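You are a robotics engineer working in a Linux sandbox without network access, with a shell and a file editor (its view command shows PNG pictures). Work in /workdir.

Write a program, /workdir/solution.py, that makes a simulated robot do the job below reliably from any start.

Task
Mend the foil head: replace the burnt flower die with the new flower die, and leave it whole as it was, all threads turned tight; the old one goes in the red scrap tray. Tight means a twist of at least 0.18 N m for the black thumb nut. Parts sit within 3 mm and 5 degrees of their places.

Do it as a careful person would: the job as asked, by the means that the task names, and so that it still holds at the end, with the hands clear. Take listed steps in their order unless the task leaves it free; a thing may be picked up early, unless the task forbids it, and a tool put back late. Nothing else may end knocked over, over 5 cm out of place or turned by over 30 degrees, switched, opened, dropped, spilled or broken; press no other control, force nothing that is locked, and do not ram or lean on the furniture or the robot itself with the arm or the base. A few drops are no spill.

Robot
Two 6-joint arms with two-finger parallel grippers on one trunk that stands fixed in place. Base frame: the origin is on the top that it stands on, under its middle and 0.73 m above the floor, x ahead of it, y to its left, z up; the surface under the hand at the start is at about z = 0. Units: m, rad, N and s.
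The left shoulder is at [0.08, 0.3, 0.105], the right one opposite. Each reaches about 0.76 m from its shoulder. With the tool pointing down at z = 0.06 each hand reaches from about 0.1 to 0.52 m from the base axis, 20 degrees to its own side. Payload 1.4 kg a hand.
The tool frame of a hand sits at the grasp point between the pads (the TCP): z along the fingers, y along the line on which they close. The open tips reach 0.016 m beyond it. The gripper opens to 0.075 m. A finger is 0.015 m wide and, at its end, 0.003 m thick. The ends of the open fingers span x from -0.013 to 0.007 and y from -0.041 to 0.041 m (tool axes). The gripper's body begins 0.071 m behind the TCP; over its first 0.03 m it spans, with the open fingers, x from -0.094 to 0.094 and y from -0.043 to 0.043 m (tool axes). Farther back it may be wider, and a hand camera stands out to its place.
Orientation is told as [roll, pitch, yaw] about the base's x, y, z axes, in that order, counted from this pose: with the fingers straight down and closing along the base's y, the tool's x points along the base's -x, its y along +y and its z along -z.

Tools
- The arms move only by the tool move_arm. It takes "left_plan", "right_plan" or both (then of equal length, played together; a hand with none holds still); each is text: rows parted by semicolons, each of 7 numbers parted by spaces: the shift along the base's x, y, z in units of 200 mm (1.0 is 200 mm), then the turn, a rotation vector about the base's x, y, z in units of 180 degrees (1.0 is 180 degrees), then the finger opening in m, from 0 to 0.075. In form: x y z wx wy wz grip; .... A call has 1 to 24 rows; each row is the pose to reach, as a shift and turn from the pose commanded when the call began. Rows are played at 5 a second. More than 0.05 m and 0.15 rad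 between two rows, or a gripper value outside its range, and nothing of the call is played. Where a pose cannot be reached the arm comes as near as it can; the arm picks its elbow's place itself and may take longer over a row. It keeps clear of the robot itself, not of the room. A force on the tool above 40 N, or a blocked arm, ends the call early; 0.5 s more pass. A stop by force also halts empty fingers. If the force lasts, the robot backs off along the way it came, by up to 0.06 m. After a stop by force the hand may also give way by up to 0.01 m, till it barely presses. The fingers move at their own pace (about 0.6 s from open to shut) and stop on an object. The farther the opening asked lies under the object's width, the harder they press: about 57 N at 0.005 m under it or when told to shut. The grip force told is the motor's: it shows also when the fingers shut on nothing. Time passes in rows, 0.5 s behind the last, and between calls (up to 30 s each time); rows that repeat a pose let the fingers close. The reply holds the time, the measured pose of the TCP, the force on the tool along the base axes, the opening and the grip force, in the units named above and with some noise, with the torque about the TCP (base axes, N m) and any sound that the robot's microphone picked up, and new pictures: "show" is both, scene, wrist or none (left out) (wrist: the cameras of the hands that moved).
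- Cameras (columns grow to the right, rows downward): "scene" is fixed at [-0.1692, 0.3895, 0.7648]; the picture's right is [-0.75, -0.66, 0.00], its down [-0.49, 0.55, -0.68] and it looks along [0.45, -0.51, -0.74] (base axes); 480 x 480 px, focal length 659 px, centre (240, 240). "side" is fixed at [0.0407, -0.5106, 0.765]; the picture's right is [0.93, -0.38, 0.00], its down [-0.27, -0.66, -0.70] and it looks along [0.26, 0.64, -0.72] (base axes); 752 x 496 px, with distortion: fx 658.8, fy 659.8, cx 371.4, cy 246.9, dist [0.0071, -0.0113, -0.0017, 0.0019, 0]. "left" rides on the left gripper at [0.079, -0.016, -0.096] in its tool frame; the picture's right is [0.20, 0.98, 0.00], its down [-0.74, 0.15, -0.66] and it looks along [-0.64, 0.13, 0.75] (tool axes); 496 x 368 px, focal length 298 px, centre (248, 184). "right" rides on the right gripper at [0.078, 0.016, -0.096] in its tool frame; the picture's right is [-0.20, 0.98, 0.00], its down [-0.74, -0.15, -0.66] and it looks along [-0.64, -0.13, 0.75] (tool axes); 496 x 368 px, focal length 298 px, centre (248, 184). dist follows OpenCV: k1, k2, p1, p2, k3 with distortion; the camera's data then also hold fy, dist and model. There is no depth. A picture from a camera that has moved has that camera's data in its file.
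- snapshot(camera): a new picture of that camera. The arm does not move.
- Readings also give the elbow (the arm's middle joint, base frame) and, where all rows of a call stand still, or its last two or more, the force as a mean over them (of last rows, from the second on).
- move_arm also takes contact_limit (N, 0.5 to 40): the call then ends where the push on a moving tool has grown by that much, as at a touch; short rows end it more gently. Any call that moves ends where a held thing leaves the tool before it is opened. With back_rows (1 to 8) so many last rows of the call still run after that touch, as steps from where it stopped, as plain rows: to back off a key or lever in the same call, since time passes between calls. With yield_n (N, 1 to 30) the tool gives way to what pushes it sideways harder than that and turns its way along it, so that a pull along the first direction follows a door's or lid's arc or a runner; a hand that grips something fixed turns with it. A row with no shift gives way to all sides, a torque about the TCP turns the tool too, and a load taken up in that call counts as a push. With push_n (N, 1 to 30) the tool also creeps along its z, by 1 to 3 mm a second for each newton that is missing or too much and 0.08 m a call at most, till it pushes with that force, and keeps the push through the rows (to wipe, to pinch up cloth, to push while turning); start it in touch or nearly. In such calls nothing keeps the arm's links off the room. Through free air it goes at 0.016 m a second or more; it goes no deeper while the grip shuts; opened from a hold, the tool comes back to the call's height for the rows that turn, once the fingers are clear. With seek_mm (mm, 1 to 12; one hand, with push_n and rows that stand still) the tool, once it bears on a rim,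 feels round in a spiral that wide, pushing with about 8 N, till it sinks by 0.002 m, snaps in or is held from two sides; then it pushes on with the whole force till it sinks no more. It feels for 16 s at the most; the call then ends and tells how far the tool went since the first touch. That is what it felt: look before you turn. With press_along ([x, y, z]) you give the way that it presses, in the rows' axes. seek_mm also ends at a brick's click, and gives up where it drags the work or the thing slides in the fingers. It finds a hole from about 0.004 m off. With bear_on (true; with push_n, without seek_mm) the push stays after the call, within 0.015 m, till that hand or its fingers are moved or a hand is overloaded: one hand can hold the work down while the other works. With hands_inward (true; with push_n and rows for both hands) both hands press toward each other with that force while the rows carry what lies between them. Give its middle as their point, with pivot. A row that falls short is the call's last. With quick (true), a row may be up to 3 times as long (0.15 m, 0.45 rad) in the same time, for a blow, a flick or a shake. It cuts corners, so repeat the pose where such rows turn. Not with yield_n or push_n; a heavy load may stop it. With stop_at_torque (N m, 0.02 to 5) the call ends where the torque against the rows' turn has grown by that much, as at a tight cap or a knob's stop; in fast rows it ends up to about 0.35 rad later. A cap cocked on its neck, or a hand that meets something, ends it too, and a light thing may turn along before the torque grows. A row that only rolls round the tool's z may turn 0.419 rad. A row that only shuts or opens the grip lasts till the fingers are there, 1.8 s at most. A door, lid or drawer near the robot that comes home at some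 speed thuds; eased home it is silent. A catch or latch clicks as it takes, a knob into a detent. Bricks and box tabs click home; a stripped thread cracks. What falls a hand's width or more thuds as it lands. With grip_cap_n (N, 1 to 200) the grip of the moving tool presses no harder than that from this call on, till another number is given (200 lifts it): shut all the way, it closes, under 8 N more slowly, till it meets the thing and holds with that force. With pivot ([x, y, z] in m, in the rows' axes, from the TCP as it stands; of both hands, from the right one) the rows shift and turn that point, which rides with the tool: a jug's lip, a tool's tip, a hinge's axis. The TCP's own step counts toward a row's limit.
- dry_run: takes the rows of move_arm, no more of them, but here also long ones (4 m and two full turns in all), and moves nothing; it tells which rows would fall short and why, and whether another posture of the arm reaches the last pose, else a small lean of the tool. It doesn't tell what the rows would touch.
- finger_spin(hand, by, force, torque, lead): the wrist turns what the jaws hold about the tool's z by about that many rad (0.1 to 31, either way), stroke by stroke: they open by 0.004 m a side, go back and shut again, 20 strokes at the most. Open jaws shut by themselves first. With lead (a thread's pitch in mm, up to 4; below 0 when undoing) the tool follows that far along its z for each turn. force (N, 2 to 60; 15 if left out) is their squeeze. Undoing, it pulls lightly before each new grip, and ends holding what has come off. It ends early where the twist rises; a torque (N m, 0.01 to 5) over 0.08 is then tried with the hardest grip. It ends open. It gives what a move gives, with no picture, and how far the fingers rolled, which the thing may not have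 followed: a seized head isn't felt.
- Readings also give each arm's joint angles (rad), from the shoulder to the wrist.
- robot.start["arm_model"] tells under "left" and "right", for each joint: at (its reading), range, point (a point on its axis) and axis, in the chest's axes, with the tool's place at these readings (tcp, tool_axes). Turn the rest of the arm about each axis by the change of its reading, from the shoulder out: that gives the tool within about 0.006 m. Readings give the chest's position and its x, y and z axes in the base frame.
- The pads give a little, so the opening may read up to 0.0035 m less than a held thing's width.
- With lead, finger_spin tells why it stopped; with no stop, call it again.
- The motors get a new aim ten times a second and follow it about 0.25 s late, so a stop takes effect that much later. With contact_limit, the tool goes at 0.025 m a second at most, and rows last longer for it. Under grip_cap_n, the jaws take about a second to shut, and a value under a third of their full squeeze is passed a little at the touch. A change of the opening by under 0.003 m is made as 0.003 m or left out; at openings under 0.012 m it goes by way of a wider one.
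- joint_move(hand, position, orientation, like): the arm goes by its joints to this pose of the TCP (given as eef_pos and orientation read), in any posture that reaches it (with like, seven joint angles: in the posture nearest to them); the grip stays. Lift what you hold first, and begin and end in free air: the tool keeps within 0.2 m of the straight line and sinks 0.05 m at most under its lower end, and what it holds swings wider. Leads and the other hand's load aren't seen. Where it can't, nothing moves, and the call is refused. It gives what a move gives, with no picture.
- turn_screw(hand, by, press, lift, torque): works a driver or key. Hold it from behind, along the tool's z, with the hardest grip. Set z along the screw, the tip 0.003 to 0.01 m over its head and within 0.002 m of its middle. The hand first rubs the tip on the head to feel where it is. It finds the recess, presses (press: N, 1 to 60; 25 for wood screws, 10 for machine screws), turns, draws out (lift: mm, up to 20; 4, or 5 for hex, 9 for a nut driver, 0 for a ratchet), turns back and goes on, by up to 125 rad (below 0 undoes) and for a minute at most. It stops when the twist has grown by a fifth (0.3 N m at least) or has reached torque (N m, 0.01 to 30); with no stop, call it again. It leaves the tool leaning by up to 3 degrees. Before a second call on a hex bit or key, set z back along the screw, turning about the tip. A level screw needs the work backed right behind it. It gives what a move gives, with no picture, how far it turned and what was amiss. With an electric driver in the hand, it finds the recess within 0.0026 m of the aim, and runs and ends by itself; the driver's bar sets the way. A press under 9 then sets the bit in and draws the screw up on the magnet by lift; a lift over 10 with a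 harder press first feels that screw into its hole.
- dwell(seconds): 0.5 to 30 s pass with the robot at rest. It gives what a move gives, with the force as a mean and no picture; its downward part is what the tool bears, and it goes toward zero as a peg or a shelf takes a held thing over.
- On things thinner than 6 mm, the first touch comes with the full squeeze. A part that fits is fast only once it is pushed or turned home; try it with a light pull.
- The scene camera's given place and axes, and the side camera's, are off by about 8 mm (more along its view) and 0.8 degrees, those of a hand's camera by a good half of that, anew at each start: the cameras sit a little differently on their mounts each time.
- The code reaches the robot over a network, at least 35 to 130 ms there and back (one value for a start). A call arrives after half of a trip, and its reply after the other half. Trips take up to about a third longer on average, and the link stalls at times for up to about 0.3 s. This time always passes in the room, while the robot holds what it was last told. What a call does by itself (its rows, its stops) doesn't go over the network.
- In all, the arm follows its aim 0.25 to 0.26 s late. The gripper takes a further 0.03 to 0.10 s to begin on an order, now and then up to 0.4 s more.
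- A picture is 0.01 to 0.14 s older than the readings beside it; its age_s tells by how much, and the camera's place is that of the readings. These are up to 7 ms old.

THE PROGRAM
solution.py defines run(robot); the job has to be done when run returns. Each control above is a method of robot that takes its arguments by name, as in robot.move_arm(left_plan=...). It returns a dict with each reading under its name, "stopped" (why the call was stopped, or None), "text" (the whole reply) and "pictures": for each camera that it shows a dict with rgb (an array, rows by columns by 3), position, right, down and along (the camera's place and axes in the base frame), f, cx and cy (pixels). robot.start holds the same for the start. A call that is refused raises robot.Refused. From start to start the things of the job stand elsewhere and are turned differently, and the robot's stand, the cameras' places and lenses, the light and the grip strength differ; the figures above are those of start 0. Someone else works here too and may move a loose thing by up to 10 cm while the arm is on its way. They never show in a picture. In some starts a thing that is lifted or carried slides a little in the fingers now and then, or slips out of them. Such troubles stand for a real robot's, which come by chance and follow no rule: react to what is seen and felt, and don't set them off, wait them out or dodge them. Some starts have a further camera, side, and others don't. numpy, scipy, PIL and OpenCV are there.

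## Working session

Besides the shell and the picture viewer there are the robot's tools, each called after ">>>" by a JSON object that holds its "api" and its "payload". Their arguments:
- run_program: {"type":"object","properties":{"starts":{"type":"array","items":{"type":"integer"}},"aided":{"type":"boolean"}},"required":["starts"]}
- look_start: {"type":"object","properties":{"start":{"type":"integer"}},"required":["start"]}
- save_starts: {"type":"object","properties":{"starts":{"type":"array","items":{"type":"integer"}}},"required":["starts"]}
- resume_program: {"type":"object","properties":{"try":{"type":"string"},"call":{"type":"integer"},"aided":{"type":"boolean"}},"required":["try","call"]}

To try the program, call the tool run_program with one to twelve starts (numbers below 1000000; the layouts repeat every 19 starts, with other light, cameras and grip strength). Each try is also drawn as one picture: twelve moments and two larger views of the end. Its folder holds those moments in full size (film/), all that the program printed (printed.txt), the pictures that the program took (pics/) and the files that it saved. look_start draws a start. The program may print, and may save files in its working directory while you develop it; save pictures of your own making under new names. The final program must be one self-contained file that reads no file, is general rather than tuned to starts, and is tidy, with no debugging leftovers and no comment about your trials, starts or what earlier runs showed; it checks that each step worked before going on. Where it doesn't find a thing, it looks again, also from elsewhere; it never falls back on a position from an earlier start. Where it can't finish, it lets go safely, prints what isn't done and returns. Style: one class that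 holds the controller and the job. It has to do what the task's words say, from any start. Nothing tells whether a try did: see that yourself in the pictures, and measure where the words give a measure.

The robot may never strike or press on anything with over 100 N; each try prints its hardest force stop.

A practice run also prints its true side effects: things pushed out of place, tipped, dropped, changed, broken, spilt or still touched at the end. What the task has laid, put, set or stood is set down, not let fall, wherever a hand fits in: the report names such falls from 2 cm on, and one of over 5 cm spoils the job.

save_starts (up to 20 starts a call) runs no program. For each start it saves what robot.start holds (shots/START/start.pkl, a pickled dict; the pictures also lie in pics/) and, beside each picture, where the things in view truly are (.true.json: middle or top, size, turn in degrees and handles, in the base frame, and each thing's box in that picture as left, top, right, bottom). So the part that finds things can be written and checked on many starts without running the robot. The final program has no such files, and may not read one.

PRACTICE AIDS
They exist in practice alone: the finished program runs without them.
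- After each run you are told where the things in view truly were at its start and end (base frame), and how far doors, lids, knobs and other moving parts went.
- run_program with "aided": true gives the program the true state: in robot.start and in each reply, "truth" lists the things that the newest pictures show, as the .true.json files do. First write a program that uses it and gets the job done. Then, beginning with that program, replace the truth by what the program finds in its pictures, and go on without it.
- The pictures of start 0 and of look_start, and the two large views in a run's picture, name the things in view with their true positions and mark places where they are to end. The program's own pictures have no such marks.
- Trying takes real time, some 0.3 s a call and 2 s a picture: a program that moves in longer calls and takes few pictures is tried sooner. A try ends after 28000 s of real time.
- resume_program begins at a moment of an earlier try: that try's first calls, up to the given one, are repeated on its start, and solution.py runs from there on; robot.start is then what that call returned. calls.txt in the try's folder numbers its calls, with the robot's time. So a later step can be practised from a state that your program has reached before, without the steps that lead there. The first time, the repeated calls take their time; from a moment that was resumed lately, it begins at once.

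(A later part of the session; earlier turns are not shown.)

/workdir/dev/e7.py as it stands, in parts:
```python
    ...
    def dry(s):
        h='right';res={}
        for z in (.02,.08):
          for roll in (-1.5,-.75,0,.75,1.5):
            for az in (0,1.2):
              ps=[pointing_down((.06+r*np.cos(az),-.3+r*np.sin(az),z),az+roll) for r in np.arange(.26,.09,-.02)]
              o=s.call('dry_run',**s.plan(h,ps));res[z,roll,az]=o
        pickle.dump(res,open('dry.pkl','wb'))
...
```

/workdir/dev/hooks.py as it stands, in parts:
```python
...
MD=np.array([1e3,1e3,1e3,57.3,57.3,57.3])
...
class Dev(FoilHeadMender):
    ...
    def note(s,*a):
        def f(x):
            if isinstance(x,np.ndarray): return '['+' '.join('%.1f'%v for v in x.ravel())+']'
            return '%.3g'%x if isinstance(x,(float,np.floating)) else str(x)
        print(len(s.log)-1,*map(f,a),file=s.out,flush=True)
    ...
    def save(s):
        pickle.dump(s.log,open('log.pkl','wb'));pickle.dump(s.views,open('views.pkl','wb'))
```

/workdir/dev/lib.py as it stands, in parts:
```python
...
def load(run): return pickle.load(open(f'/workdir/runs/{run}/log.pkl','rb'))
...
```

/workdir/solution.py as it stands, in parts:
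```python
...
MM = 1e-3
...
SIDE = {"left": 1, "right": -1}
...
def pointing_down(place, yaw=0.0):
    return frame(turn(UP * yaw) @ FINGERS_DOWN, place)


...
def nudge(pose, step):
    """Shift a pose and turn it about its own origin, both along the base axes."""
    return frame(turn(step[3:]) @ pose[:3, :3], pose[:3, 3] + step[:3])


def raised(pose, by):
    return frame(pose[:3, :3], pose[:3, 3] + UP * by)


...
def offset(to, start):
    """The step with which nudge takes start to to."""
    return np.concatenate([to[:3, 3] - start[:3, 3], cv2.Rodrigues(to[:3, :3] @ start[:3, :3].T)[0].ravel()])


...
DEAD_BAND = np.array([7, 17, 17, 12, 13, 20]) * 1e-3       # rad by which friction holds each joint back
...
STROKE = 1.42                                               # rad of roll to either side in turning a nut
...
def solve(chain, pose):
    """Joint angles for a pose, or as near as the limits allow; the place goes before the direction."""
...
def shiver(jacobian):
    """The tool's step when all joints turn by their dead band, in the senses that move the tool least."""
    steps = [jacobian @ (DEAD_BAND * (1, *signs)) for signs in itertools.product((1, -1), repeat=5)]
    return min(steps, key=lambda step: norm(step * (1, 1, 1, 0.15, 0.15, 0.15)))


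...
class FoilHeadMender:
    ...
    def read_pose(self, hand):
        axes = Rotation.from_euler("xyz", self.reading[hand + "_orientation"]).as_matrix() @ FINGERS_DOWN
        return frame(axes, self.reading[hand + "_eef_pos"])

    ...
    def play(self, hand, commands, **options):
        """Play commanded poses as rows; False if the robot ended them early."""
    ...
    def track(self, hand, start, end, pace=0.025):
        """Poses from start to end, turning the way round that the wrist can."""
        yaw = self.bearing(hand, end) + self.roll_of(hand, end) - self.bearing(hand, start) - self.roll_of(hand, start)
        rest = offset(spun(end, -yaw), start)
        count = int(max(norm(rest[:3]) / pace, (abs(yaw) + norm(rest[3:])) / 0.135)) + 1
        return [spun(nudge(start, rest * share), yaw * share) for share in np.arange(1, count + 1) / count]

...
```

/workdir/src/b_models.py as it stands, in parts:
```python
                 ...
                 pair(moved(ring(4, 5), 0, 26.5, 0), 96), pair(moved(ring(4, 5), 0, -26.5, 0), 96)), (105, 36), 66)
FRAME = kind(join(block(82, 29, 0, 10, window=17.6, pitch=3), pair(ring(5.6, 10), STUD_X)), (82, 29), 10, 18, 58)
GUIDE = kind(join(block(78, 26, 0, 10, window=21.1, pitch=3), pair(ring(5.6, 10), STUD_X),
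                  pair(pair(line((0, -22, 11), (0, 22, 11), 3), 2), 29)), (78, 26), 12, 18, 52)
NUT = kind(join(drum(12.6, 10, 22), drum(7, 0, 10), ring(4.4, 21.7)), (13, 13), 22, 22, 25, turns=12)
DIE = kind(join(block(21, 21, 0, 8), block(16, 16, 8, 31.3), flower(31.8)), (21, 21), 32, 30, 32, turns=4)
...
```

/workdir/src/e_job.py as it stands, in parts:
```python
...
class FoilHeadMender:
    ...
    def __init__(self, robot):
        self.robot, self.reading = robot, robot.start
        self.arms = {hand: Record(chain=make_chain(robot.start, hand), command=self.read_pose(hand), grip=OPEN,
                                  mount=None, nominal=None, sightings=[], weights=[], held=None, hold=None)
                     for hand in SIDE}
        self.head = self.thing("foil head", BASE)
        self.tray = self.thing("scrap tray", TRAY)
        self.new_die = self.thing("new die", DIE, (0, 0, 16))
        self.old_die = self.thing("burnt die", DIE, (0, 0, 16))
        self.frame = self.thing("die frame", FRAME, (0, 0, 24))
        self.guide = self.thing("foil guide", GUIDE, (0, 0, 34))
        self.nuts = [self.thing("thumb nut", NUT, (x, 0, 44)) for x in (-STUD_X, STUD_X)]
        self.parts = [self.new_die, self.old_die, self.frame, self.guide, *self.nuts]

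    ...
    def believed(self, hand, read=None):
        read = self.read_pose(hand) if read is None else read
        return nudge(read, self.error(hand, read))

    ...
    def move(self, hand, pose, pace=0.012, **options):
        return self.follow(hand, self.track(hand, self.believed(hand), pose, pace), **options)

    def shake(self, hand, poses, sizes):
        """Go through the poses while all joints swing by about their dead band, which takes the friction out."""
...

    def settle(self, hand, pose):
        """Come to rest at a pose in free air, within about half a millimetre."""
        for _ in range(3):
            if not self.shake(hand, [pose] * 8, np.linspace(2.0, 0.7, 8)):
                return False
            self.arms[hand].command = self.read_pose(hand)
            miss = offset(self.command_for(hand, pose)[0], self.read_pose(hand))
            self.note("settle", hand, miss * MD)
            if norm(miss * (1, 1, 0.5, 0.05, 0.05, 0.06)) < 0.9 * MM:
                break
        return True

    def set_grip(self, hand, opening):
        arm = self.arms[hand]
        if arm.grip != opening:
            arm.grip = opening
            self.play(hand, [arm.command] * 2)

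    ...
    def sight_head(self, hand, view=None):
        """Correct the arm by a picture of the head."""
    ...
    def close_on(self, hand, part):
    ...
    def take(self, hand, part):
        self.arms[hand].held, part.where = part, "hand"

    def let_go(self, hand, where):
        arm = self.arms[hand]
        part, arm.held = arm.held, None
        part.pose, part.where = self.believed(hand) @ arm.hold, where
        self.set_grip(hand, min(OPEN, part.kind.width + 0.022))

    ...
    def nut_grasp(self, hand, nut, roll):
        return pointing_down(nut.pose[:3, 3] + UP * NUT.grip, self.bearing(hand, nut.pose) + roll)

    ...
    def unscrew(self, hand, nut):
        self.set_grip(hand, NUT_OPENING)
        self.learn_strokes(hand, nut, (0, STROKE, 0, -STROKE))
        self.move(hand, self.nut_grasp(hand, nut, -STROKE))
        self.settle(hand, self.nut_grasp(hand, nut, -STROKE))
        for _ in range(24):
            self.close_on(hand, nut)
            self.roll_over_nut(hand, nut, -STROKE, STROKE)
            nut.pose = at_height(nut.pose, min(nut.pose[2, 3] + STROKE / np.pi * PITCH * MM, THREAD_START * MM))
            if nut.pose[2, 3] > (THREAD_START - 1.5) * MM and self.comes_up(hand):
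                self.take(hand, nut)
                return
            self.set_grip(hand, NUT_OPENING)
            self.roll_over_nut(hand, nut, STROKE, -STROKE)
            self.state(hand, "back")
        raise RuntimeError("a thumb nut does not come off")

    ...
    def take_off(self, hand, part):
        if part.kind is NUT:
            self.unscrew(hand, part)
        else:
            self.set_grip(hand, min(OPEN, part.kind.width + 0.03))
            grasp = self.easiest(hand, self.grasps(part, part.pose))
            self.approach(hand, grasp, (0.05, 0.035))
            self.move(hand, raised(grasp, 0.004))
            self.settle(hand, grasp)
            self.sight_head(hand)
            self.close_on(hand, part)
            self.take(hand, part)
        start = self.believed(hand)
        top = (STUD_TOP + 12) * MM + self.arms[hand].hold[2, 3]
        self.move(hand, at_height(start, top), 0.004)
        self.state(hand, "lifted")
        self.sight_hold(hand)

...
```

```bash
cd /workdir && cat > dev/e9.py <<'E'
    def mend(s):
        rng=np.random.default_rng(0);res={}
        for h,P in (('right',pointing_down((.31,-.02,.1),1.57)),('left',pointing_down((.26,.1,.1),-.6))):
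            s.play(h,s.track(h,s.read_pose(h),P))
            J=solve(s.arms[h].chain,P).jacobian;st=shiver(J)
            V={'A':np.repeat(np.linspace(2,.7,8)*(-1)**np.arange(8),2),'B':np.repeat(np.linspace(1.8,.3,11)*(-1)**np.arange(11),2),
               'C':np.linspace(3,.5,23)*(-1)**np.arange(23),'D':np.repeat(np.linspace(1.5,.5,7)*(-1)**np.arange(7),3),'E':np.linspace(2.2,.7,23)*(-1)**np.arange(23)}
            for n,v in V.items():
                E=[]
                for i in range(7):
                    s.play(h,[nudge(P,J@(rng.choice([-1,1],6)*DEAD_BAND*2))]*3)
                    s.play(h,[nudge(P,st*a) for a in v]+[P])
                    E.append(offset(s.read_pose(h),P))
                E=np.array(E);s.note(h,n,'mean',E.mean(0)*MD,'std',E.std(0)*MD,'joints',np.linalg.solve(J,E.T).mean(1)*1e3,np.linalg.solve(J,E.T).std(1)*1e3)
            sg=np.sign(np.linalg.solve(J,st))
            if h=='right':
              for a in list(np.arange(0,2.1,.25))+list(np.arange(1.75,-2.1,-.25)):
                s.play(h,[nudge(P,st*a)]);s.note('  stair',a,np.linalg.solve(J,offset(s.read_pose(h),P))*sg/DEAD_BAND)
            s.play(h,s.track(h,s.read_pose(h),pointing_down((.25,SIDE[h]*.33,.15))))
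def run(robot):
    d=Dev(robot)
    try: d.mend()
    except Exception: d.note(traceback.format_exc());print(traceback.format_exc()[-200:])
    finally: d.save()
E
cat src/[a-e]_*.py dev/hooks.py dev/e9.py > solution.py
```

```text
(no output)
```

>>> {"api": "run_program", "payload": {"starts": [0,16], "aided": true}}

```text
start 0: the program ran to its end; ended at 464 s after 169 calls; force stops 0; side effects: none; picture: runs/012_start0/film.png
truly, at the start (base frame, m): new flower die middle [0.29, -0.158, 0.016], turned -148.0 degrees; black die frame middle [0.31, 0.02, 0.029], turned -90.0 degrees; silver foil guide middle [0.31, 0.02, 0.04], turned -90.0 degrees; black thumb nut middle [0.31, 0.084, 0.055], turned -90.0 degrees; black thumb nut middle [0.31, -0.044, 0.055], turned -90.0 degrees; burnt flower die middle [0.31, 0.02, 0.032], turned -90.0 degrees; scrap top [0.27, 0.242, 0.004], turned -113.0 degrees; red scrap tray middle [0.27, 0.242, 0.015], turned -113.0 degrees; foil head leaflet middle [0.531, 0.109, 0.133], turned -82.0 degrees; white mouth seal middle [0.35, -0.545, 0.006], turned 90.0 degrees; black liner cushion middle [0.255, -0.655, 0.01], turned 90.0 degrees
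truly, at the end (base frame, m): new flower die middle [0.29, -0.158, 0.016], turned -148.0 degrees; black die frame middle [0.31, 0.02, 0.029], turned -90.0 degrees; silver foil guide middle [0.31, 0.02, 0.04], turned -90.0 degrees; black thumb nut middle [0.31, 0.084, 0.055], turned -90.0 degrees; black thumb nut middle [0.31, -0.044, 0.055], turned -90.0 degrees; burnt flower die middle [0.31, 0.02, 0.032], turned -90.0 degrees; scrap top [0.27, 0.242, 0.004], turned -113.0 degrees; red scrap tray middle [0.27, 0.242, 0.015], turned -113.0 degrees; orange shoulder ring middle [0.255, -0.565, 0.007], turned 90.0 degrees; white mouth seal middle [0.35, -0.545, 0.006], turned 90.0 degrees; silvered glass liner middle [0.365, -0.64, 0.078], turned 90.0 degrees; black liner cushion middle [0.255, -0.655, 0.01], turned 90.0 degrees; foil head leaflet middle [0.531, 0.109, 0.133], turned -82.0 degrees

start 16: the program ran to its end; ended at 458 s after 169 calls; force stops 0; side effects: none; picture: runs/012_start16/film.png
truly, at the start (base frame, m): new flower die middle [0.216, -0.17, 0.016], turned -11.0 degrees; black die frame middle [0.26, 0.02, 0.029], turned -90.0 degrees; silver foil guide middle [0.26, 0.02, 0.04], turned -90.0 degrees; black thumb nut middle [0.26, 0.084, 0.055], turned -90.0 degrees; black thumb nut middle [0.26, -0.044, 0.055], turned -90.0 degrees; burnt flower die middle [0.26, 0.02, 0.032], turned -90.0 degrees; scrap top [0.162, -0.027, 0.004], turned 91.0 degrees; foil head leaflet middle [0.51, 0.099, 0.133], turned -101.0 degrees; white mouth seal middle [0.3, -0.545, 0.006], turned 90.0 degrees; orange shoulder ring middle [0.205, -0.565, 0.007], turned 90.0 degrees; silvered glass liner middle [0.315, -0.64,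 0.078], turned 90.0 degrees; red scrap tray middle [0.162, -0.027, 0.015], turned 91.0 degrees; black liner cushion middle [0.205, -0.655, 0.01], turned 90.0 degrees
truly, at the end (base frame, m): new flower die middle [0.216, -0.17, 0.016], turned -11.0 degrees; black die frame middle [0.26, 0.02, 0.029], turned -90.0 degrees; silver foil guide middle [0.26, 0.02, 0.04], turned -90.0 degrees; black thumb nut middle [0.26, 0.084, 0.055], turned -90.0 degrees; black thumb nut middle [0.26, -0.044, 0.055], turned -90.0 degrees; burnt flower die middle [0.26, 0.02, 0.032], turned -90.0 degrees; scrap top [0.162, -0.027, 0.004], turned 91.0 degrees; white mouth seal middle [0.3, -0.545, 0.006], turned 90.0 degrees; orange shoulder ring middle [0.205, -0.565, 0.007], turned 90.0 degrees; silvered glass liner middle [0.315, -0.64, 0.078], turned 90.0 degrees; foil head leaflet middle [0.51, 0.099, 0.133], turned -101.0 degrees; red scrap tray middle [0.162, -0.027, 0.015], turned 91.0 degrees; black liner cushion middle [0.205, -0.655, 0.01], turned 90.0 degrees
```

```bash
cd /workdir; grep -hv stair runs/012_*/notes.txt | cut -c1-170; paste <(grep stair runs/012_start0/notes.txt) <(grep stair runs/012_start16/notes.txt) | sed 's/[0-9]* *stair//g'
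```

```text
15 right A mean [-1.1 -0.2 -4.0 -0.5 0.4 0.1] std [0.7 0.9 1.3 0.2 0.2 0.2] joints [1.8 8.3 4.9 -1.1 -0.1 0.1] [0.8 2.0 6.0 2.2 0.9 2.4]
29 right B mean [-0.8 -0.2 -3.2 -0.5 0.4 0.1] std [0.8 0.8 1.9 0.3 0.2 0.1] joints [1.8 8.4 1.2 1.4 0.7 0.1] [0.8 2.9 6.6 2.6 2.0 2.0]
43 right C mean [-0.5 -0.4 -3.4 -0.5 0.3 0.0] std [0.3 0.8 2.4 0.3 0.2 0.1] joints [1.2 7.7 3.2 -0.6 1.7 0.8] [1.7 7.6 4.3 1.8 1.9 1.5]
57 right D mean [-0.6 -0.7 -2.8 -0.6 0.3 0.1] std [0.6 0.8 0.8 0.2 0.1 0.0] joints [1.1 7.2 1.9 2.0 2.1 -1.1] [2.1 3.7 2.5 2.8 1.2 1.8]
71 right E mean [-0.9 -0.2 -3.0 -0.6 0.4 -0.0] std [1.0 0.6 2.6 0.4 0.3 0.2] joints [2.0 9.6 -0.9 3.7 1.3 2.5] [2.3 6.3 2.8 1.6 4.5 2.6]
112 left A mean [-0.9 1.0 -1.8 0.2 0.4 -0.0] std [0.5 0.6 0.8 0.1 0.1 0.1] joints [-1.6 3.2 4.9 0.3 -2.5 -2.0] [1.4 1.7 4.4 2.4 0.9 1.5]
126 left B mean [-0.7 0.6 -1.9 0.2 0.4 0.0] std [0.5 0.4 0.7 0.1 0.1 0.1] joints [-0.9 4.2 3.7 -0.1 -1.8 -0.0] [1.6 2.4 2.2 1.5 1.2 2.8]
140 left C mean [-0.6 0.6 -1.1 0.2 0.2 0.0] std [0.5 0.5 1.4 0.2 0.2 0.1] joints [-0.4 1.4 3.6 -0.6 -0.6 -0.1] [1.9 4.6 1.9 1.8 1.9 1.7]
154 left D mean [-1.1 0.5 -1.4 0.2 0.4 0.0] std [0.6 0.4 0.7 0.1 0.1 0.2] joints [0.4 2.8 3.3 1.0 -1.4 1.1] [1.5 3.5 3.6 2.0 1.6 2.4]
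168 left E mean [-0.3 1.0 -2.7 0.5 0.3 -0.1] std [0.7 1.0 1.8 0.3 0.3 0.1] joints [0.4 6.9 4.2 -1.1 3.5 -0.6] [1.6 8.5 4.2 2.9 0.8 1.3]
15 right A mean [-0.9 -1.3 -3.2 -0.4 0.4 -0.1] std [0.6 0.6 1.4 0.2 0.2 0.1] joints [-0.5 3.3 8.9 -2.1 -0.7 0.5] [0.7 2.5 4.5 2.3 0.9 1.7]
29 right B mean [-0.7 -1.0 -2.9 -0.5 0.3 0.0] std [0.6 0.1 1.7 0.2 0.1 0.1] joints [0.2 4.8 5.6 -0.4 0.6 -0.2] [1.1 3.4 4.3 3.0 1.4 1.1]
43 right C mean [-0.8 -0.5 -2.5 -0.5 0.2 0.0] std [0.4 0.4 2.8 0.4 0.3 0.1] joints [1.8 4.9 3.6 -0.1 2.4 1.7] [1.3 8.8 2.3 1.7 3.2 1.4]
57 right D mean [-1.1 -1.1 -2.8 -0.4 0.3 -0.1] std [0.5 0.5 1.5 0.3 0.2 0.1] joints [0.4 3.2 7.4 -1.0 -0.2 1.4] [1.8 5.8 2.8 2.5 2.5 1.1]
71 right E mean [-0.6 -0.9 -3.3 -0.6 0.4 -0.1] std [1.0 1.2 3.0 0.4 0.4 0.2] joints [0.1 7.8 2.7 1.5 0.8 1.9] [1.0 6.5 4.8 4.0 6.3 2.4]
112 left A mean [-0.5 0.4 -1.7 0.2 0.3 -0.1] std [0.7 0.7 0.8 0.2 0.1 0.1] joints [-0.5 4.3 2.5 -0.3 -1.4 -1.8] [1.1 2.0 3.8 1.4 1.2 1.5]
126 left B mean [-0.3 -0.2 -1.2 0.2 0.3 -0.1] std [0.7 0.5 0.9 0.2 0.2 0.1] joints [0.7 5.3 -0.7 1.0 -0.9 -0.9] [1.2 2.3 2.8 0.9 1.2 1.7]
140 left C mean [0.1 -0.1 -1.7 0.1 0.2 -0.1] std [0.6 0.7 1.1 0.3 0.2 0.1] joints [-0.2 3.7 2.7 -3.5 -0.8 -1.6] [1.7 4.6 2.0 2.2 2.3 1.7]
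154 left D mean [-0.5 0.3 -1.3 0.1 0.3 -0.1] std [1.1 0.9 0.8 0.2 0.2 0.1] joints [-0.1 3.2 2.5 -0.4 -1.7 -1.6] [0.6 2.5 3.3 2.5 1.0 1.6]
168 left E mean [-0.1 0.0 -2.6 0.4 0.3 -0.0] std [1.1 1.0 2.4 0.4 0.4 0.1] joints [1.2 8.9 0.9 -0.9 2.0 0.6] [2.0 7.5 3.1 5.1 0.7 1.5]
 0 [0.4 0.6 -0.1 0.1 0.4 -0.1]	 0 [0.2 0.7 -0.1 0.2 0.4 -0.1]
 0.25 [0.4 0.7 -0.1 0.1 0.4 -0.1]	 0.25 [0.5 0.7 -0.0 0.3 0.5 0.0]
 0.5 [0.6 0.8 0.1 0.4 0.4 -0.0]	 0.5 [0.7 0.6 -0.2 0.4 0.6 0.0]
 0.75 [0.6 0.8 0.1 0.3 0.5 0.0]	 0.75 [0.6 0.7 -0.1 0.3 0.4 0.0]
 1 [1.0 0.8 0.0 0.4 0.5 0.2]	 1 [0.8 0.7 -0.1 0.4 0.6 0.2]
 1.25 [1.0 0.7 0.1 0.5 0.5 0.3]	 1.25 [0.9 0.7 0.3 0.6 0.7 0.5]
 1.5 [1.0 0.7 0.4 0.7 0.4 0.5]	 1.5 [0.9 0.8 0.5 0.8 0.6 0.6]
 1.75 [1.2 0.7 0.4 0.7 0.7 0.9]	 1.75 [1.1 0.7 0.5 0.7 0.7 1.0]
 2 [1.2 0.8 0.9 1.1 0.8 1.3]	 2 [1.1 0.8 0.8 0.9 0.7 1.1]
 1.75 [1.3 0.9 1.4 1.5 0.9 1.4]	 1.75 [1.1 0.9 0.8 1.0 0.7 1.1]
 1.5 [1.2 0.9 1.5 1.5 0.9 1.4]	 1.5 [0.9 0.8 0.7 0.8 0.7 1.2]
 1.25 [1.3 0.9 1.5 1.5 0.9 1.4]	 1.25 [0.9 0.7 0.7 0.6 0.7 1.1]
 1 [0.9 0.8 1.2 1.1 0.8 1.3]	 1 [0.9 0.8 0.7 0.7 0.7 1.1]
 0.75 [0.8 0.8 1.2 1.1 0.8 1.4]	 0.75 [0.5 0.7 0.6 0.5 0.6 1.0]
 0.5 [1.0 0.8 1.3 1.1 0.8 1.4]	 0.5 [0.6 0.7 0.6 0.5 0.6 1.0]
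 0.25 [0.7 0.8 0.9 1.0 0.8 1.1]	 0.25 [0.3 0.7 0.8 0.6 0.6 1.0]
 0 [0.6 0.8 0.8 0.8 0.7 1.0]	 0 [0.2 0.7 0.4 0.6 0.5 0.7]
 -0.25 [0.7 0.7 0.1 0.3 0.7 0.8]	 -0.25 [0.2 0.7 0.4 0.6 0.5 0.6]
 -0.5 [0.4 0.7 -0.3 -0.0 0.5 0.3]	 -0.5 [0.2 0.6 0.1 0.4 0.5 0.4]
 -0.75 [0.3 0.7 -0.3 -0.1 0.5 0.3]	 -0.75 [0.0 0.6 -0.6 -0.1 0.2 -0.1]
 -1 [-0.2 0.6 -0.8 -0.6 -0.0 -0.3]	 -1 [0.1 0.6 -0.5 -0.1 0.2 -0.2]
 -1.25 [-0.3 0.6 -0.8 -0.6 -0.3 -0.4]	 -1.25 [0.1 0.4 -0.6 -0.3 0.1 -0.3]
 -1.5 [-1.2 0.7 -0.5 -0.3 -0.8 -1.0]	 -1.5 [-0.1 0.3 -0.6 -0.3 -0.3 -0.6]
 -1.75 [-1.2 0.0 -0.8 -0.9 -0.9 -1.2]	 -1.75 [-0.4 -0.2 -1.2 -0.9 -0.7 -0.9]
 -2 [-1.2 0.1 -0.9 -0.9 -0.8 -1.2]	 -2 [-1.0 -0.4 -1.5 -1.3 -1.0 -1.2]
```

```bash
cd /workdir && python3 - <<'E'
s=open('src/e_job.py').read()
a=s.index("    def settle(");b=s.index("    def set_grip")
s=s[:a]+'''    def settle(self, hand, pose, within=1.2 * MM):
        """Come to rest at a pose in free air. Where the hand then rests shows how far its load pulls it off."""
        arm = self.arms[hand]
        for _ in range(4):
            if not self.shake(hand, [pose] * 11, np.linspace(1.9, 0.4, 11)):
                return
            miss = offset(self.read_pose(hand), arm.command)
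            arm.rests += 1
            arm.command = nudge(arm.command, miss / min(arm.rests, 3))
            self.note("settle", hand, miss * MD)
            if norm(miss * (1, 1, 0.7, 0.05, 0.05, 0.06)) < within:
                return

'''+s[b:]
s=s.replace("weights=[], held=None, hold=None)","weights=[], rests=0, held=None, hold=None)")
s=s.replace("""        self.arms[hand].held, part.where = part, "hand"
""","""        self.arms[hand].held, self.arms[hand].rests, part.where = part, 0, "hand"
""")
s=s.replace("part, arm.held = arm.held, None\n","part, arm.held, arm.rests = arm.held, None, 0\n")
s=s.replace("self.settle(hand, self.nut_grasp(hand, nut, -STROKE))","self.settle(hand, self.nut_grasp(hand, nut, -STROKE), 3 * MM)")
open('src/e_job.py','w').write(s)
s=open('src/b_models.py').read()
s=s.replace("(82, 29), 10, 18, 58","(82, 29), 10, 20, 58").replace("(78, 26), 12, 18, 52","(78, 26), 12, 20.5, 52").replace("(13, 13), 22, 22, 25","(13, 13), 22, 24.5, 25")
open('src/b_models.py','w').write(s)
s=open('dev/e7.py').read()
s=s.replace("        s.dry()\n","")
open('dev/e7.py','w').write(s)
E
cat src/[a-e]_*.py dev/hooks.py dev/e7.py > solution.py
```

```text
(no output)
```

>>> {"api": "run_program", "payload": {"starts": [2], "aided": true}}

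```text
start 2: the program ran to its end; ended at 525 s after 227 calls; force stops 0; side effects: none; picture: runs/013_start2/film.png
truly, at the start (base frame, m): new flower die middle [0.174, -0.173, 0.016], turned -73.0 degrees; black die frame middle [0.31, -0.08, 0.029], turned -90.0 degrees; silver foil guide middle [0.31, -0.08, 0.04], turned -90.0 degrees; black thumb nut middle [0.31, -0.016, 0.055], turned -90.0 degrees; black thumb nut middle [0.31, -0.144, 0.055], turned -90.0 degrees; burnt flower die middle [0.31, -0.08, 0.032], turned -90.0 degrees; scrap top [0.167, 0.102, 0.004], turned -86.0 degrees; foil head leaflet middle [0.545, -0.065, 0.133], turned -91.0 degrees; red scrap tray middle [0.167, 0.102, 0.015], turned -86.0 degrees; white mouth seal middle [0.35, -0.645, 0.006], turned 90.0 degrees; orange shoulder ring middle [0.255, -0.665, 0.007], turned 90.0 degrees
truly, at the end (base frame, m): new flower die middle [0.174, -0.173, 0.016], turned -73.0 degrees; black die frame middle [0.31, -0.08, 0.029], turned -90.0 degrees; silver foil guide middle [0.311, -0.114, 0.062], turned -113.0 degrees; black thumb nut middle [0.232, -0.022, 0.011], turned -99.0 degrees; black thumb nut middle [0.391, -0.138, 0.011], turned -61.0 degrees; burnt flower die middle [0.31, -0.08, 0.032], turned -90.0 degrees; scrap top [0.167, 0.102, 0.004], turned -86.0 degrees; foil head leaflet middle [0.545, -0.065, 0.133], turned -91.0 degrees; red scrap tray middle [0.167, 0.102, 0.015], turned -86.0 degrees
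^^^^^^^^^^^^^^^^^^^^^^^^^^^^^
  File "solution.py", line 552, in play
    raise RuntimeError(f"the {arm.held.name} slipped out of the fingers")
RuntimeError: the foil guide slipped out of the fingers
```

```bash
cd /workdir; cut -c1-150 runs/013_start2/notes.txt | grep -vE "closed thumb|back right|travel" | sed -n '/closed foil guide/,$p' | head -150
```

```text
224 closed foil guide 51.7 [-0.1 -0.5 0.0 0.0 0.2 -0.2]
225 lifted right t 521 [310.5 -79.9 88.2] yaw 89.9 tilt [-0.2 0.0] F [1.6 0.5 -2.6] gap 51.7 54.2
226 hold foil guide 0.792 231 [0.5 0.2 -0.5 -0.5 0.4 -0.0] [0.3 0.2 21.5]
227   ! move_arm right stopped in row 9 (right hand): the held thing left the tool; the commanded pose is now the measured one []
227 Traceback (most recent call last):
  File "solution.py", line 1035, in run
    try: d.mend()
         ~~~~~~^^
  File "solution.py", line 949, in mend
    self.set_down(hand, spot)
    ~~~~~~~~~~~~~^^^^^^^^^^^^
  File "solution.py", line 785, in set_down
    ~~~~~~~~~~~^^^^^^^^^^^^^^^^^^^^^^^^^^^
    self.follow(hand, poses[1:] or [goal])
    ~~~~~~~~~~~^^^^^^^^^^^^^^^^^^^^^^^^^^^
  File "solution.py", line 565, in follow
    return self.play(hand, commands + [commands[-1], command], **options)
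           ~~~~~~~~~^^^^^^^^^^^^^^^^^^^^^^^^^^^^^^^^^^^^^^^^^^^^^^^^^^^^^
  File "solution.py", line 552, in play
    raise RuntimeError(f"the {arm.held.name} slipped out of the fingers")
RuntimeError: the foil guide slipped out of the fingers
```

```bash
cd /workdir && python3 - <<'E'
import pickle,numpy as np
np.set_printoptions(precision=1,suppress=True,linewidth=150)
log=pickle.load(open('runs/013_start2/log.pkl','rb'))
k=log[227][1]['right_plan'];rows=np.array([[float(x) for x in r.split()] for r in k.split(';')])
print(rows[:12,:6]*[200,200,200,180,180,180]);print(log[225][2]['text'][log[225][2]['text'].index('right_eef'):][:230]);t=log[227][2]['text'];print(t[t.index('right_eef'):][:230], t[-300:])
E
cat runs/013_start2/printed.txt | tail -5 | cut -c1-200; ls runs/013_start2/film
```

```text
[[   1.6    2.    12.9    0.6   -0.4    0.2]
 [   1.    -6.7    8.6    0.5   -0.3   -4.4]
 [   0.5  -15.3    4.3    0.3   -0.1   -8.9]
 [   0.7  -28.8    3.9    0.5   -0.2  -16.4]
 [   0.7  -28.8    3.7    0.5   -0.2  -16.4]
 [   0.9  -42.3    3.4    0.7   -0.4  -23.9]
 [   0.9  -42.3    3.1    0.6   -0.3  -23.9]
 [   1.1  -55.8    2.9    0.8   -0.5  -31.4]
 [   1.5  -69.5    2.6    0.9   -0.7  -38.9]
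 [   1.5  -82.8    2.3    1.    -0.7  -46.4]
 [   1.6  -96.     2.1    1.2   -0.8  -53.9]
 [   1.7 -109.2    1.8    1.3   -0.8  -61.5]]
right_eef_pos: [0.3083, -0.0775, 0.088]
right_orientation: [-0.023, -0.011, 1.498]
right_wrist_force: [1.6, 0.5, -2.6]
right_torque: [-0.01, -0.07, 0.03]
right_finger_gap: 0.0517
right_finger_force: 54.2
right_joint angles: [0.819
right_eef_pos: [0.308, -0.1304, 0.0947]
right_orientation: [-0.019, -0.017, 0.975]
right_wrist_force: [0.5, 0.2, -0.6]
right_torque: [-0.02, 0.01, -0.04]
right_finger_gap: 0.0
right_finger_force: 26.7
right_joint angles: [0.653, 0 lbow: [0.1279, -0.248, 0.3608]
right joints allow a turn about the tool's z of: [2.443, -1.745]
chest position: [0.0001, 0.0, 0.105]
chest axes: [[1.0, 0.0, 0.0], [0.0, 1.0, 0.0], [0.0, 0.0, 1.0]]
stopped in row 9 (right hand): the held thing left the tool; the commanded pose is now the measured one
^^^^^^^^^^^^^^^^^^^^^^^^^^^^^
  File "solution.py", line 552, in play
    raise RuntimeError(f"the {arm.held.name} slipped out of the fingers")
RuntimeError: the foil guide slipped out of the fingers

00_0s.png
01_17s.png
02_46s.png
03_76s.png
04_106s.png
05_136s.png
06_173s.png
07_220s.png
08_283s.png
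09_357s.png
10_447s.png
11_525s.png
```

View /workdir/runs/013_start2/film.png

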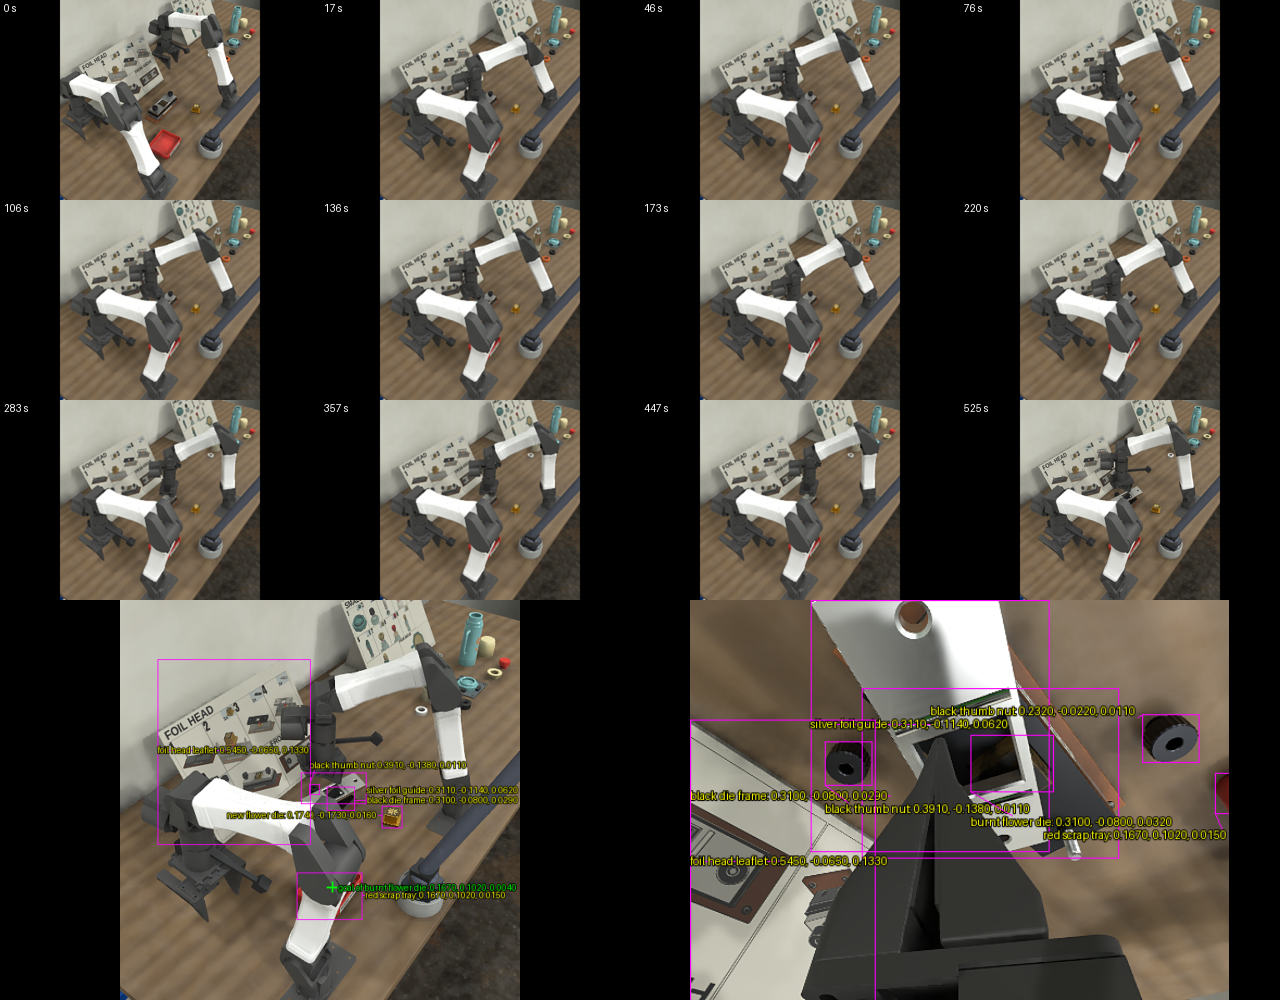

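```bash
cd /workdir && python3 - <<'E'
s=open('src/b_models.py').read()
s=s.replace("(82, 29), 10, 20, 58","(82, 29), 10, 18, 58").replace("(78, 26), 12, 20.5, 52","(78, 26), 12, 19, 52")
open('src/b_models.py','w').write(s)
s=open('src/e_job.py').read()
s=s.replace("""            self.move(hand, raised(grasp, 0.004))
            self.settle(hand, grasp)
            self.sight_head(hand)
            self.close_on(hand, part)
            self.take(hand, part)
""","""            self.move(hand, raised(grasp, 0.004))
            for lift in (0, 0.001, 0.002, 0.003):
                self.settle(hand, raised(grasp, lift))
                self.sight_head(hand)
                if self.believed(hand)[2, 3] > grasp[2, 3] - 1.2 * MM or part.kind is not GUIDE:
                    break
            self.close_on(hand, part)
            self.take(hand, part)
""")
open('src/e_job.py','w').write(s)
E
cat src/[a-e]_*.py dev/hooks.py dev/e7.py > solution.py
```

```text
(no output)
```

>>> {"api": "run_program", "payload": {"starts": [2,0,10,17,7,11], "aided": true}}

```text
start 2: the program ran to its end; ended at 651 s after 287 calls; force stops 0; side effects: dh die is still touched; picture: runs/014_start2/film.png
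truly, at the start (base frame, m): new flower die middle [0.174, -0.173, 0.016], turned -73.0 degrees; black die frame middle [0.31, -0.08, 0.029], turned -90.0 degrees; silver foil guide middle [0.31, -0.08, 0.04], turned -90.0 degrees; black thumb nut middle [0.31, -0.016, 0.055], turned -90.0 degrees; black thumb nut middle [0.31, -0.144, 0.055], turned -90.0 degrees; burnt flower die middle [0.31, -0.08, 0.032], turned -90.0 degrees; scrap top [0.167, 0.102, 0.004], turned -86.0 degrees; foil head leaflet middle [0.545, -0.065, 0.133], turned -91.0 degrees; red scrap tray middle [0.167, 0.102, 0.015], turned -86.0 degrees; white mouth seal middle [0.35, -0.645, 0.006], turned 90.0 degrees; orange shoulder ring middle [0.255, -0.665, 0.007], turned 90.0 degrees
truly, at the end (base frame, m): new flower die middle [0.309, -0.081, 0.039], turned -90.0 degrees; black die frame middle [0.307, -0.317, 0.005], turned 180.0 degrees; silver foil guide middle [0.311, -0.239, 0.006], turned -180.0 degrees; black thumb nut middle [0.231, -0.021, 0.011], turned -103.0 degrees; black thumb nut middle [0.39, -0.138, 0.011], turned -63.0 degrees; burnt flower die middle [0.169, 0.1, 0.02], turned 4.0 degrees; scrap top [0.167, 0.102, 0.004], turned -86.0 degrees; foil head leaflet middle [0.545, -0.065, 0.133], turned -91.0 degrees; red scrap tray middle [0.167, 0.102, 0.015], turned -86.0 degrees
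nd
    self.put_on(hand, part)
    ~~~~~~~~~~~^^^^^^^^^^^^
  File "solution.py", line 911, in put_on
    raise RuntimeError(f"the {part.name} does not go on")
RuntimeError: the new die does not go on

start 0: the program ran to its end; ended at 586 s after 249 calls; force stops 0; side effects: none; picture: runs/014_start0/film.png
truly, at the start (base frame, m): new flower die middle [0.29, -0.158, 0.016], turned -148.0 degrees; black die frame middle [0.31, 0.02, 0.029], turned -90.0 degrees; silver foil guide middle [0.31, 0.02, 0.04], turned -90.0 degrees; black thumb nut middle [0.31, 0.084, 0.055], turned -90.0 degrees; black thumb nut middle [0.31, -0.044, 0.055], turned -90.0 degrees; burnt flower die middle [0.31, 0.02, 0.032], turned -90.0 degrees; scrap top [0.27, 0.242, 0.004], turned -113.0 degrees; red scrap tray middle [0.27, 0.242, 0.015], turned -113.0 degrees; foil head leaflet middle [0.531, 0.109, 0.133], turned -82.0 degrees; white mouth seal middle [0.35, -0.545, 0.006], turned 90.0 degrees; black liner cushion middle [0.255, -0.655, 0.01], turned 90.0 degrees
truly, at the end (base frame, m): new flower die middle [0.29, -0.158, 0.016], turned -148.0 degrees; black die frame middle [0.31, 0.02, 0.029], turned -90.0 degrees; silver foil guide middle [0.21, 0.083, 0.006], turned -90.0 degrees; black thumb nut middle [0.391, 0.081, 0.011], turned -46.0 degrees; black thumb nut middle [0.232, -0.042, 0.011], turned -49.0 degrees; burnt flower die middle [0.31, 0.02, 0.032], turned -90.0 degrees; scrap top [0.27, 0.242, 0.004], turned -113.0 degrees; red scrap tray middle [0.27, 0.242, 0.015], turned -113.0 degrees; foil head leaflet middle [0.537, 0.114, 0.133], turned -83.0 degrees; orange shoulder ring middle [0.255, -0.565, 0.007], turned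 90.0 degrees; white mouth seal middle [0.35, -0.545, 0.006], turned 90.0 degrees; silvered glass liner middle [0.365, -0.64, 0.078], turned 90.0 degrees; black liner cushion middle [0.255, -0.655, 0.01], turned 90.0 degrees
^^^^^^^^^^^^^^^^^^^^^^^^^^^^^^
  File "solution.py", line 552, in play
    raise RuntimeError(f"the {arm.held.name} slipped out of the fingers")
RuntimeError: the die frame slipped out of the fingers

start 10: the program ran to its end; ended at 741 s after 327 calls; force stops 0; side effects: none; picture: runs/014_start10/film.png
truly, at the start (base frame, m): new flower die middle [0.208, -0.187, 0.016], turned 3.0 degrees; black die frame middle [0.26, 0.02, 0.029], turned -90.0 degrees; silver foil guide middle [0.26, 0.02, 0.04], turned -90.0 degrees; black thumb nut middle [0.26, 0.084, 0.055], turned -90.0 degrees; black thumb nut middle [0.26, -0.044, 0.055], turned -90.0 degrees; burnt flower die middle [0.26, 0.02, 0.032], turned -90.0 degrees; scrap top [0.253, 0.255, 0.004], turned -74.0 degrees; red scrap tray middle [0.253, 0.255, 0.015], turned -74.0 degrees; foil head leaflet middle [0.562, 0.152, 0.133], turned -92.0 degrees; white mouth seal middle [0.3, -0.545, 0.006], turned 90.0 degrees; orange shoulder ring middle [0.205, -0.565, 0.007], turned 90.0 degrees; silvered glass liner middle [0.315, -0.64, 0.078], turned 90.0 degrees; black liner cushion middle [0.205, -0.655, 0.01], turned 90.0 degrees
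truly, at the end (base frame, m): new flower die middle [0.26, 0.02, 0.032], turned 90.0 degrees; black die frame middle [0.369, 0.314, 0.005], turned 90.0 degrees; silver foil guide middle [0.172, 0.061, 0.006], turned -90.0 degrees; black thumb nut middle [0.354, 0.076, 0.011], turned -48.0 degrees; black thumb nut middle [0.349, -0.041, 0.011], turned -86.0 degrees; burnt flower die middle [0.252, 0.251, 0.02], turned 15.0 degrees; scrap top [0.253, 0.255, 0.004], turned -74.0 degrees; red scrap tray middle [0.253, 0.255, 0.015], turned -74.0 degrees; foil head leaflet middle [0.562, 0.152, 0.133], turned -92.0 degrees; white mouth seal middle [0.3, -0.545, 0.006], turned 90.0 degrees; orange shoulder ring middle [0.205, -0.565, 0.007], turned 90.0 degrees; silvered glass liner middle [0.315, -0.64, 0.078], turned 90.0 degrees; black liner cushion middle [0.205, -0.655, 0.01], turned 90.0 degrees
e_on(hand, part)
    ~~~~~~~~~~~~~^^^^^^^^^^^^
  File "solution.py", line 748, in close_on
    raise RuntimeError(f"the fingers missed the {part.name}")
RuntimeError: the fingers missed the die frame

start 17: the program ran to its end; ended at 719 s after 315 calls; force stops 0; side effects: none; picture: runs/014_start17/film.png
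truly, at the start (base frame, m): new flower die middle [0.198, -0.213, 0.016], turned -85.0 degrees; black die frame middle [0.26, -0.03, 0.029], turned -90.0 degrees; silver foil guide middle [0.26, -0.03, 0.04], turned -90.0 degrees; black thumb nut middle [0.26, 0.034, 0.055], turned -90.0 degrees; black thumb nut middle [0.26, -0.094, 0.055], turned -90.0 degrees; burnt flower die middle [0.26, -0.03, 0.032], turned -90.0 degrees; scrap top [0.269, 0.221, 0.004], turned -85.0 degrees; red scrap tray middle [0.269, 0.221, 0.015], turned -85.0 degrees; white mouth seal middle [0.3, -0.595, 0.006], turned 90.0 degrees; foil head leaflet middle [0.489, -0.03, 0.133], turned -105.0 degrees; orange shoulder ring middle [0.205, -0.615, 0.007], turned 90.0 degrees; silvered glass liner middle [0.315, -0.69, 0.078], turned 90.0 degrees; black liner cushion middle [0.205, -0.705, 0.01], turned 90.0 degrees
truly, at the end (base frame, m): new flower die middle [0.26, -0.031, 0.032], turned 0.0 degrees; black die frame middle [0.161, 0.034, 0.005], turned -91.0 degrees; silver foil guide middle [0.346, -0.04, 0.006], turned -90.0 degrees; black thumb nut middle [0.268, 0.119, 0.011], turned -44.0 degrees; black thumb nut middle [0.268, -0.18, 0.011], turned -70.0 degrees; burnt flower die middle [0.269, 0.22, 0.02], turned 5.0 degrees; scrap top [0.269, 0.221, 0.004], turned -85.0 degrees; red scrap tray middle [0.269, 0.221, 0.015], turned -85.0 degrees; foil head leaflet middle [0.492, -0.03, 0.133], turned -104.0 degrees
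 part)
    ~~~~~~~~~~~~^^^^^^^^^^^^^^^^^^^^^^
  File "solution.py", line 766, in pick_up
    raise RuntimeError(f"the {part.name} is not where it was")
RuntimeError: the die frame is not where it was

start 7: the program ran to its end; ended at 645 s after 278 calls; force stops 0; side effects: dh die is still touched; picture: runs/014_start7/film.png
truly, at the start (base frame, m): new flower die middle [0.385, -0.119, 0.016], turned 33.0 degrees; black die frame middle [0.31, 0.02, 0.029], turned -90.0 degrees; silver foil guide middle [0.31, 0.02, 0.04], turned -90.0 degrees; black thumb nut middle [0.31, 0.084, 0.055], turned -90.0 degrees; black thumb nut middle [0.31, -0.044, 0.055], turned -90.0 degrees; burnt flower die middle [0.31, 0.02, 0.032], turned -90.0 degrees; scrap top [0.18, 0.188, 0.004], turned -98.0 degrees; red scrap tray middle [0.18, 0.188, 0.015], turned -98.0 degrees; white mouth seal middle [0.35, -0.545, 0.006], turned 90.0 degrees; foil head leaflet middle [0.555, -0.026, 0.133], turned -88.0 degrees; orange shoulder ring middle [0.255, -0.565, 0.007], turned 90.0 degrees; silvered glass liner middle [0.365, -0.64, 0.078], turned 90.0 degrees; black liner cushion middle [0.255, -0.655, 0.01], turned 90.0 degrees
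truly, at the end (base frame, m): new flower die middle [0.388, -0.118, 0.031], turned 32.0 degrees; black die frame middle [0.172, -0.075, 0.005], turned -44.0 degrees; silver foil guide middle [0.172, 0.066, 0.006], turned 0.0 degrees; black thumb nut middle [0.39, 0.08, 0.011], turned -55.0 degrees; black thumb nut middle [0.231, -0.046, 0.011], turned -40.0 degrees; burnt flower die middle [0.179, 0.191, 0.02], turned -8.0 degrees; scrap top [0.18, 0.187, 0.004], turned -98.0 degrees; foil head leaflet middle [0.555, -0.026, 0.133], turned -88.0 degrees; red scrap tray middle [0.18, 0.187, 0.015], turned -98.0 degrees; white mouth seal middle [0.35, -0.545, 0.006], turned 90.0 degrees
rt, SIDE))
                         ~~~~~~~~~~~~~~^^^^^^^^^^^^
  File "solution.py", line 805, in free_spot
    return min(spots)[2]
           ~~~^^^^^^^
ValueError: min() iterable argument is empty

start 11: the program ran to its end; ended at 656 s after 285 calls; force stops 0; side effects: dh die is still touched; picture: runs/014_start11/film.png
truly, at the start (base frame, m): new flower die middle [0.316, -0.271, 0.016], turned -102.0 degrees; black die frame middle [0.31, 0.02, 0.029], turned -90.0 degrees; silver foil guide middle [0.31, 0.02, 0.04], turned -90.0 degrees; black thumb nut middle [0.31, 0.084, 0.055], turned -90.0 degrees; black thumb nut middle [0.31, -0.044, 0.055], turned -90.0 degrees; burnt flower die middle [0.31, 0.02, 0.032], turned -90.0 degrees; scrap top [0.332, 0.27, 0.004], turned -69.0 degrees; red scrap tray middle [0.332, 0.27, 0.015], turned -69.0 degrees; foil head leaflet middle [0.535, 0.132, 0.133], turned -88.0 degrees; white mouth seal middle [0.35, -0.545, 0.006], turned 90.0 degrees; orange shoulder ring middle [0.255, -0.565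, 0.007], turned 90.0 degrees; silvered glass liner middle [0.365, -0.64, 0.078], turned 90.0 degrees; black liner cushion middle [0.255, -0.655, 0.01], turned 90.0 degrees
truly, at the end (base frame, m): new flower die middle [0.318, -0.272, 0.028], turned -102.0 degrees; black die frame middle [0.172, -0.077, 0.005], turned -44.0 degrees; silver foil guide middle [0.209, 0.084, 0.006], turned -90.0 degrees; black thumb nut middle [0.388, 0.079, 0.011], turned -50.0 degrees; black thumb nut middle [0.232, -0.045, 0.011], turned -35.0 degrees; burnt flower die middle [0.333, 0.265, 0.02], turned 21.0 degrees; scrap top [0.332, 0.27, 0.004], turned -69.0 degrees; red scrap tray middle [0.332, 0.27, 0.015], turned -69.0 degrees; white mouth seal middle [0.35, -0.545, 0.006], turned 90.0 degrees; orange shoulder ring middle [0.255, -0.565, 0.007], turned 90.0 degrees; foil head leaflet middle [0.537, 0.133, 0.133], turned -88.0 degrees; silvered glass liner middle [0.365, -0.64, 0.078], turned 90.0 degrees
rt, SIDE))
                         ~~~~~~~~~~~~~~^^^^^^^^^^^^
  File "solution.py", line 805, in free_spot
    return min(spots)[2]
           ~~~^^^^^^^
ValueError: min() iterable argument is empty
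```

```bash
cd /workdir; for d in runs/014_*; do echo $d; grep -E "entered|seated|  !|Error" $d/notes.txt | cut -c1-130; done
```

```text
runs/014_start0
249   ! move_arm left stopped in row 11 (left hand): the held thing left the tool; the commanded pose is now the measured one []
    raise RuntimeError(f"the {arm.held.name} slipped out of the fingers")
RuntimeError: the die frame slipped out of the fingers
runs/014_start10
312 entered new die 4.43 [0.9 -0.7 -2.4]
313 seated new die [-0.6 -0.3 0.9 -0.4 -0.1 0.2] [-0.5 1.2 -3.4]
    raise RuntimeError(f"the fingers missed the {part.name}")
RuntimeError: the fingers missed the die frame
runs/014_start11
ValueError: min() iterable argument is empty
runs/014_start17
305 entered new die 6.32 [0.7 -0.1 -3.3]
306 seated new die [0.1 0.7 -0.6 0.4 -0.1 -0.2] [-0.1 0.6 -1.8]
    raise RuntimeError(f"the {part.name} is not where it was")
RuntimeError: the die frame is not where it was
runs/014_start2
287 entered new die 1.93 [-0.4 0.0 -2.6]
    raise RuntimeError(f"the {part.name} does not go on")
RuntimeError: the new die does not go on
runs/014_start7
ValueError: min() iterable argument is empty
```

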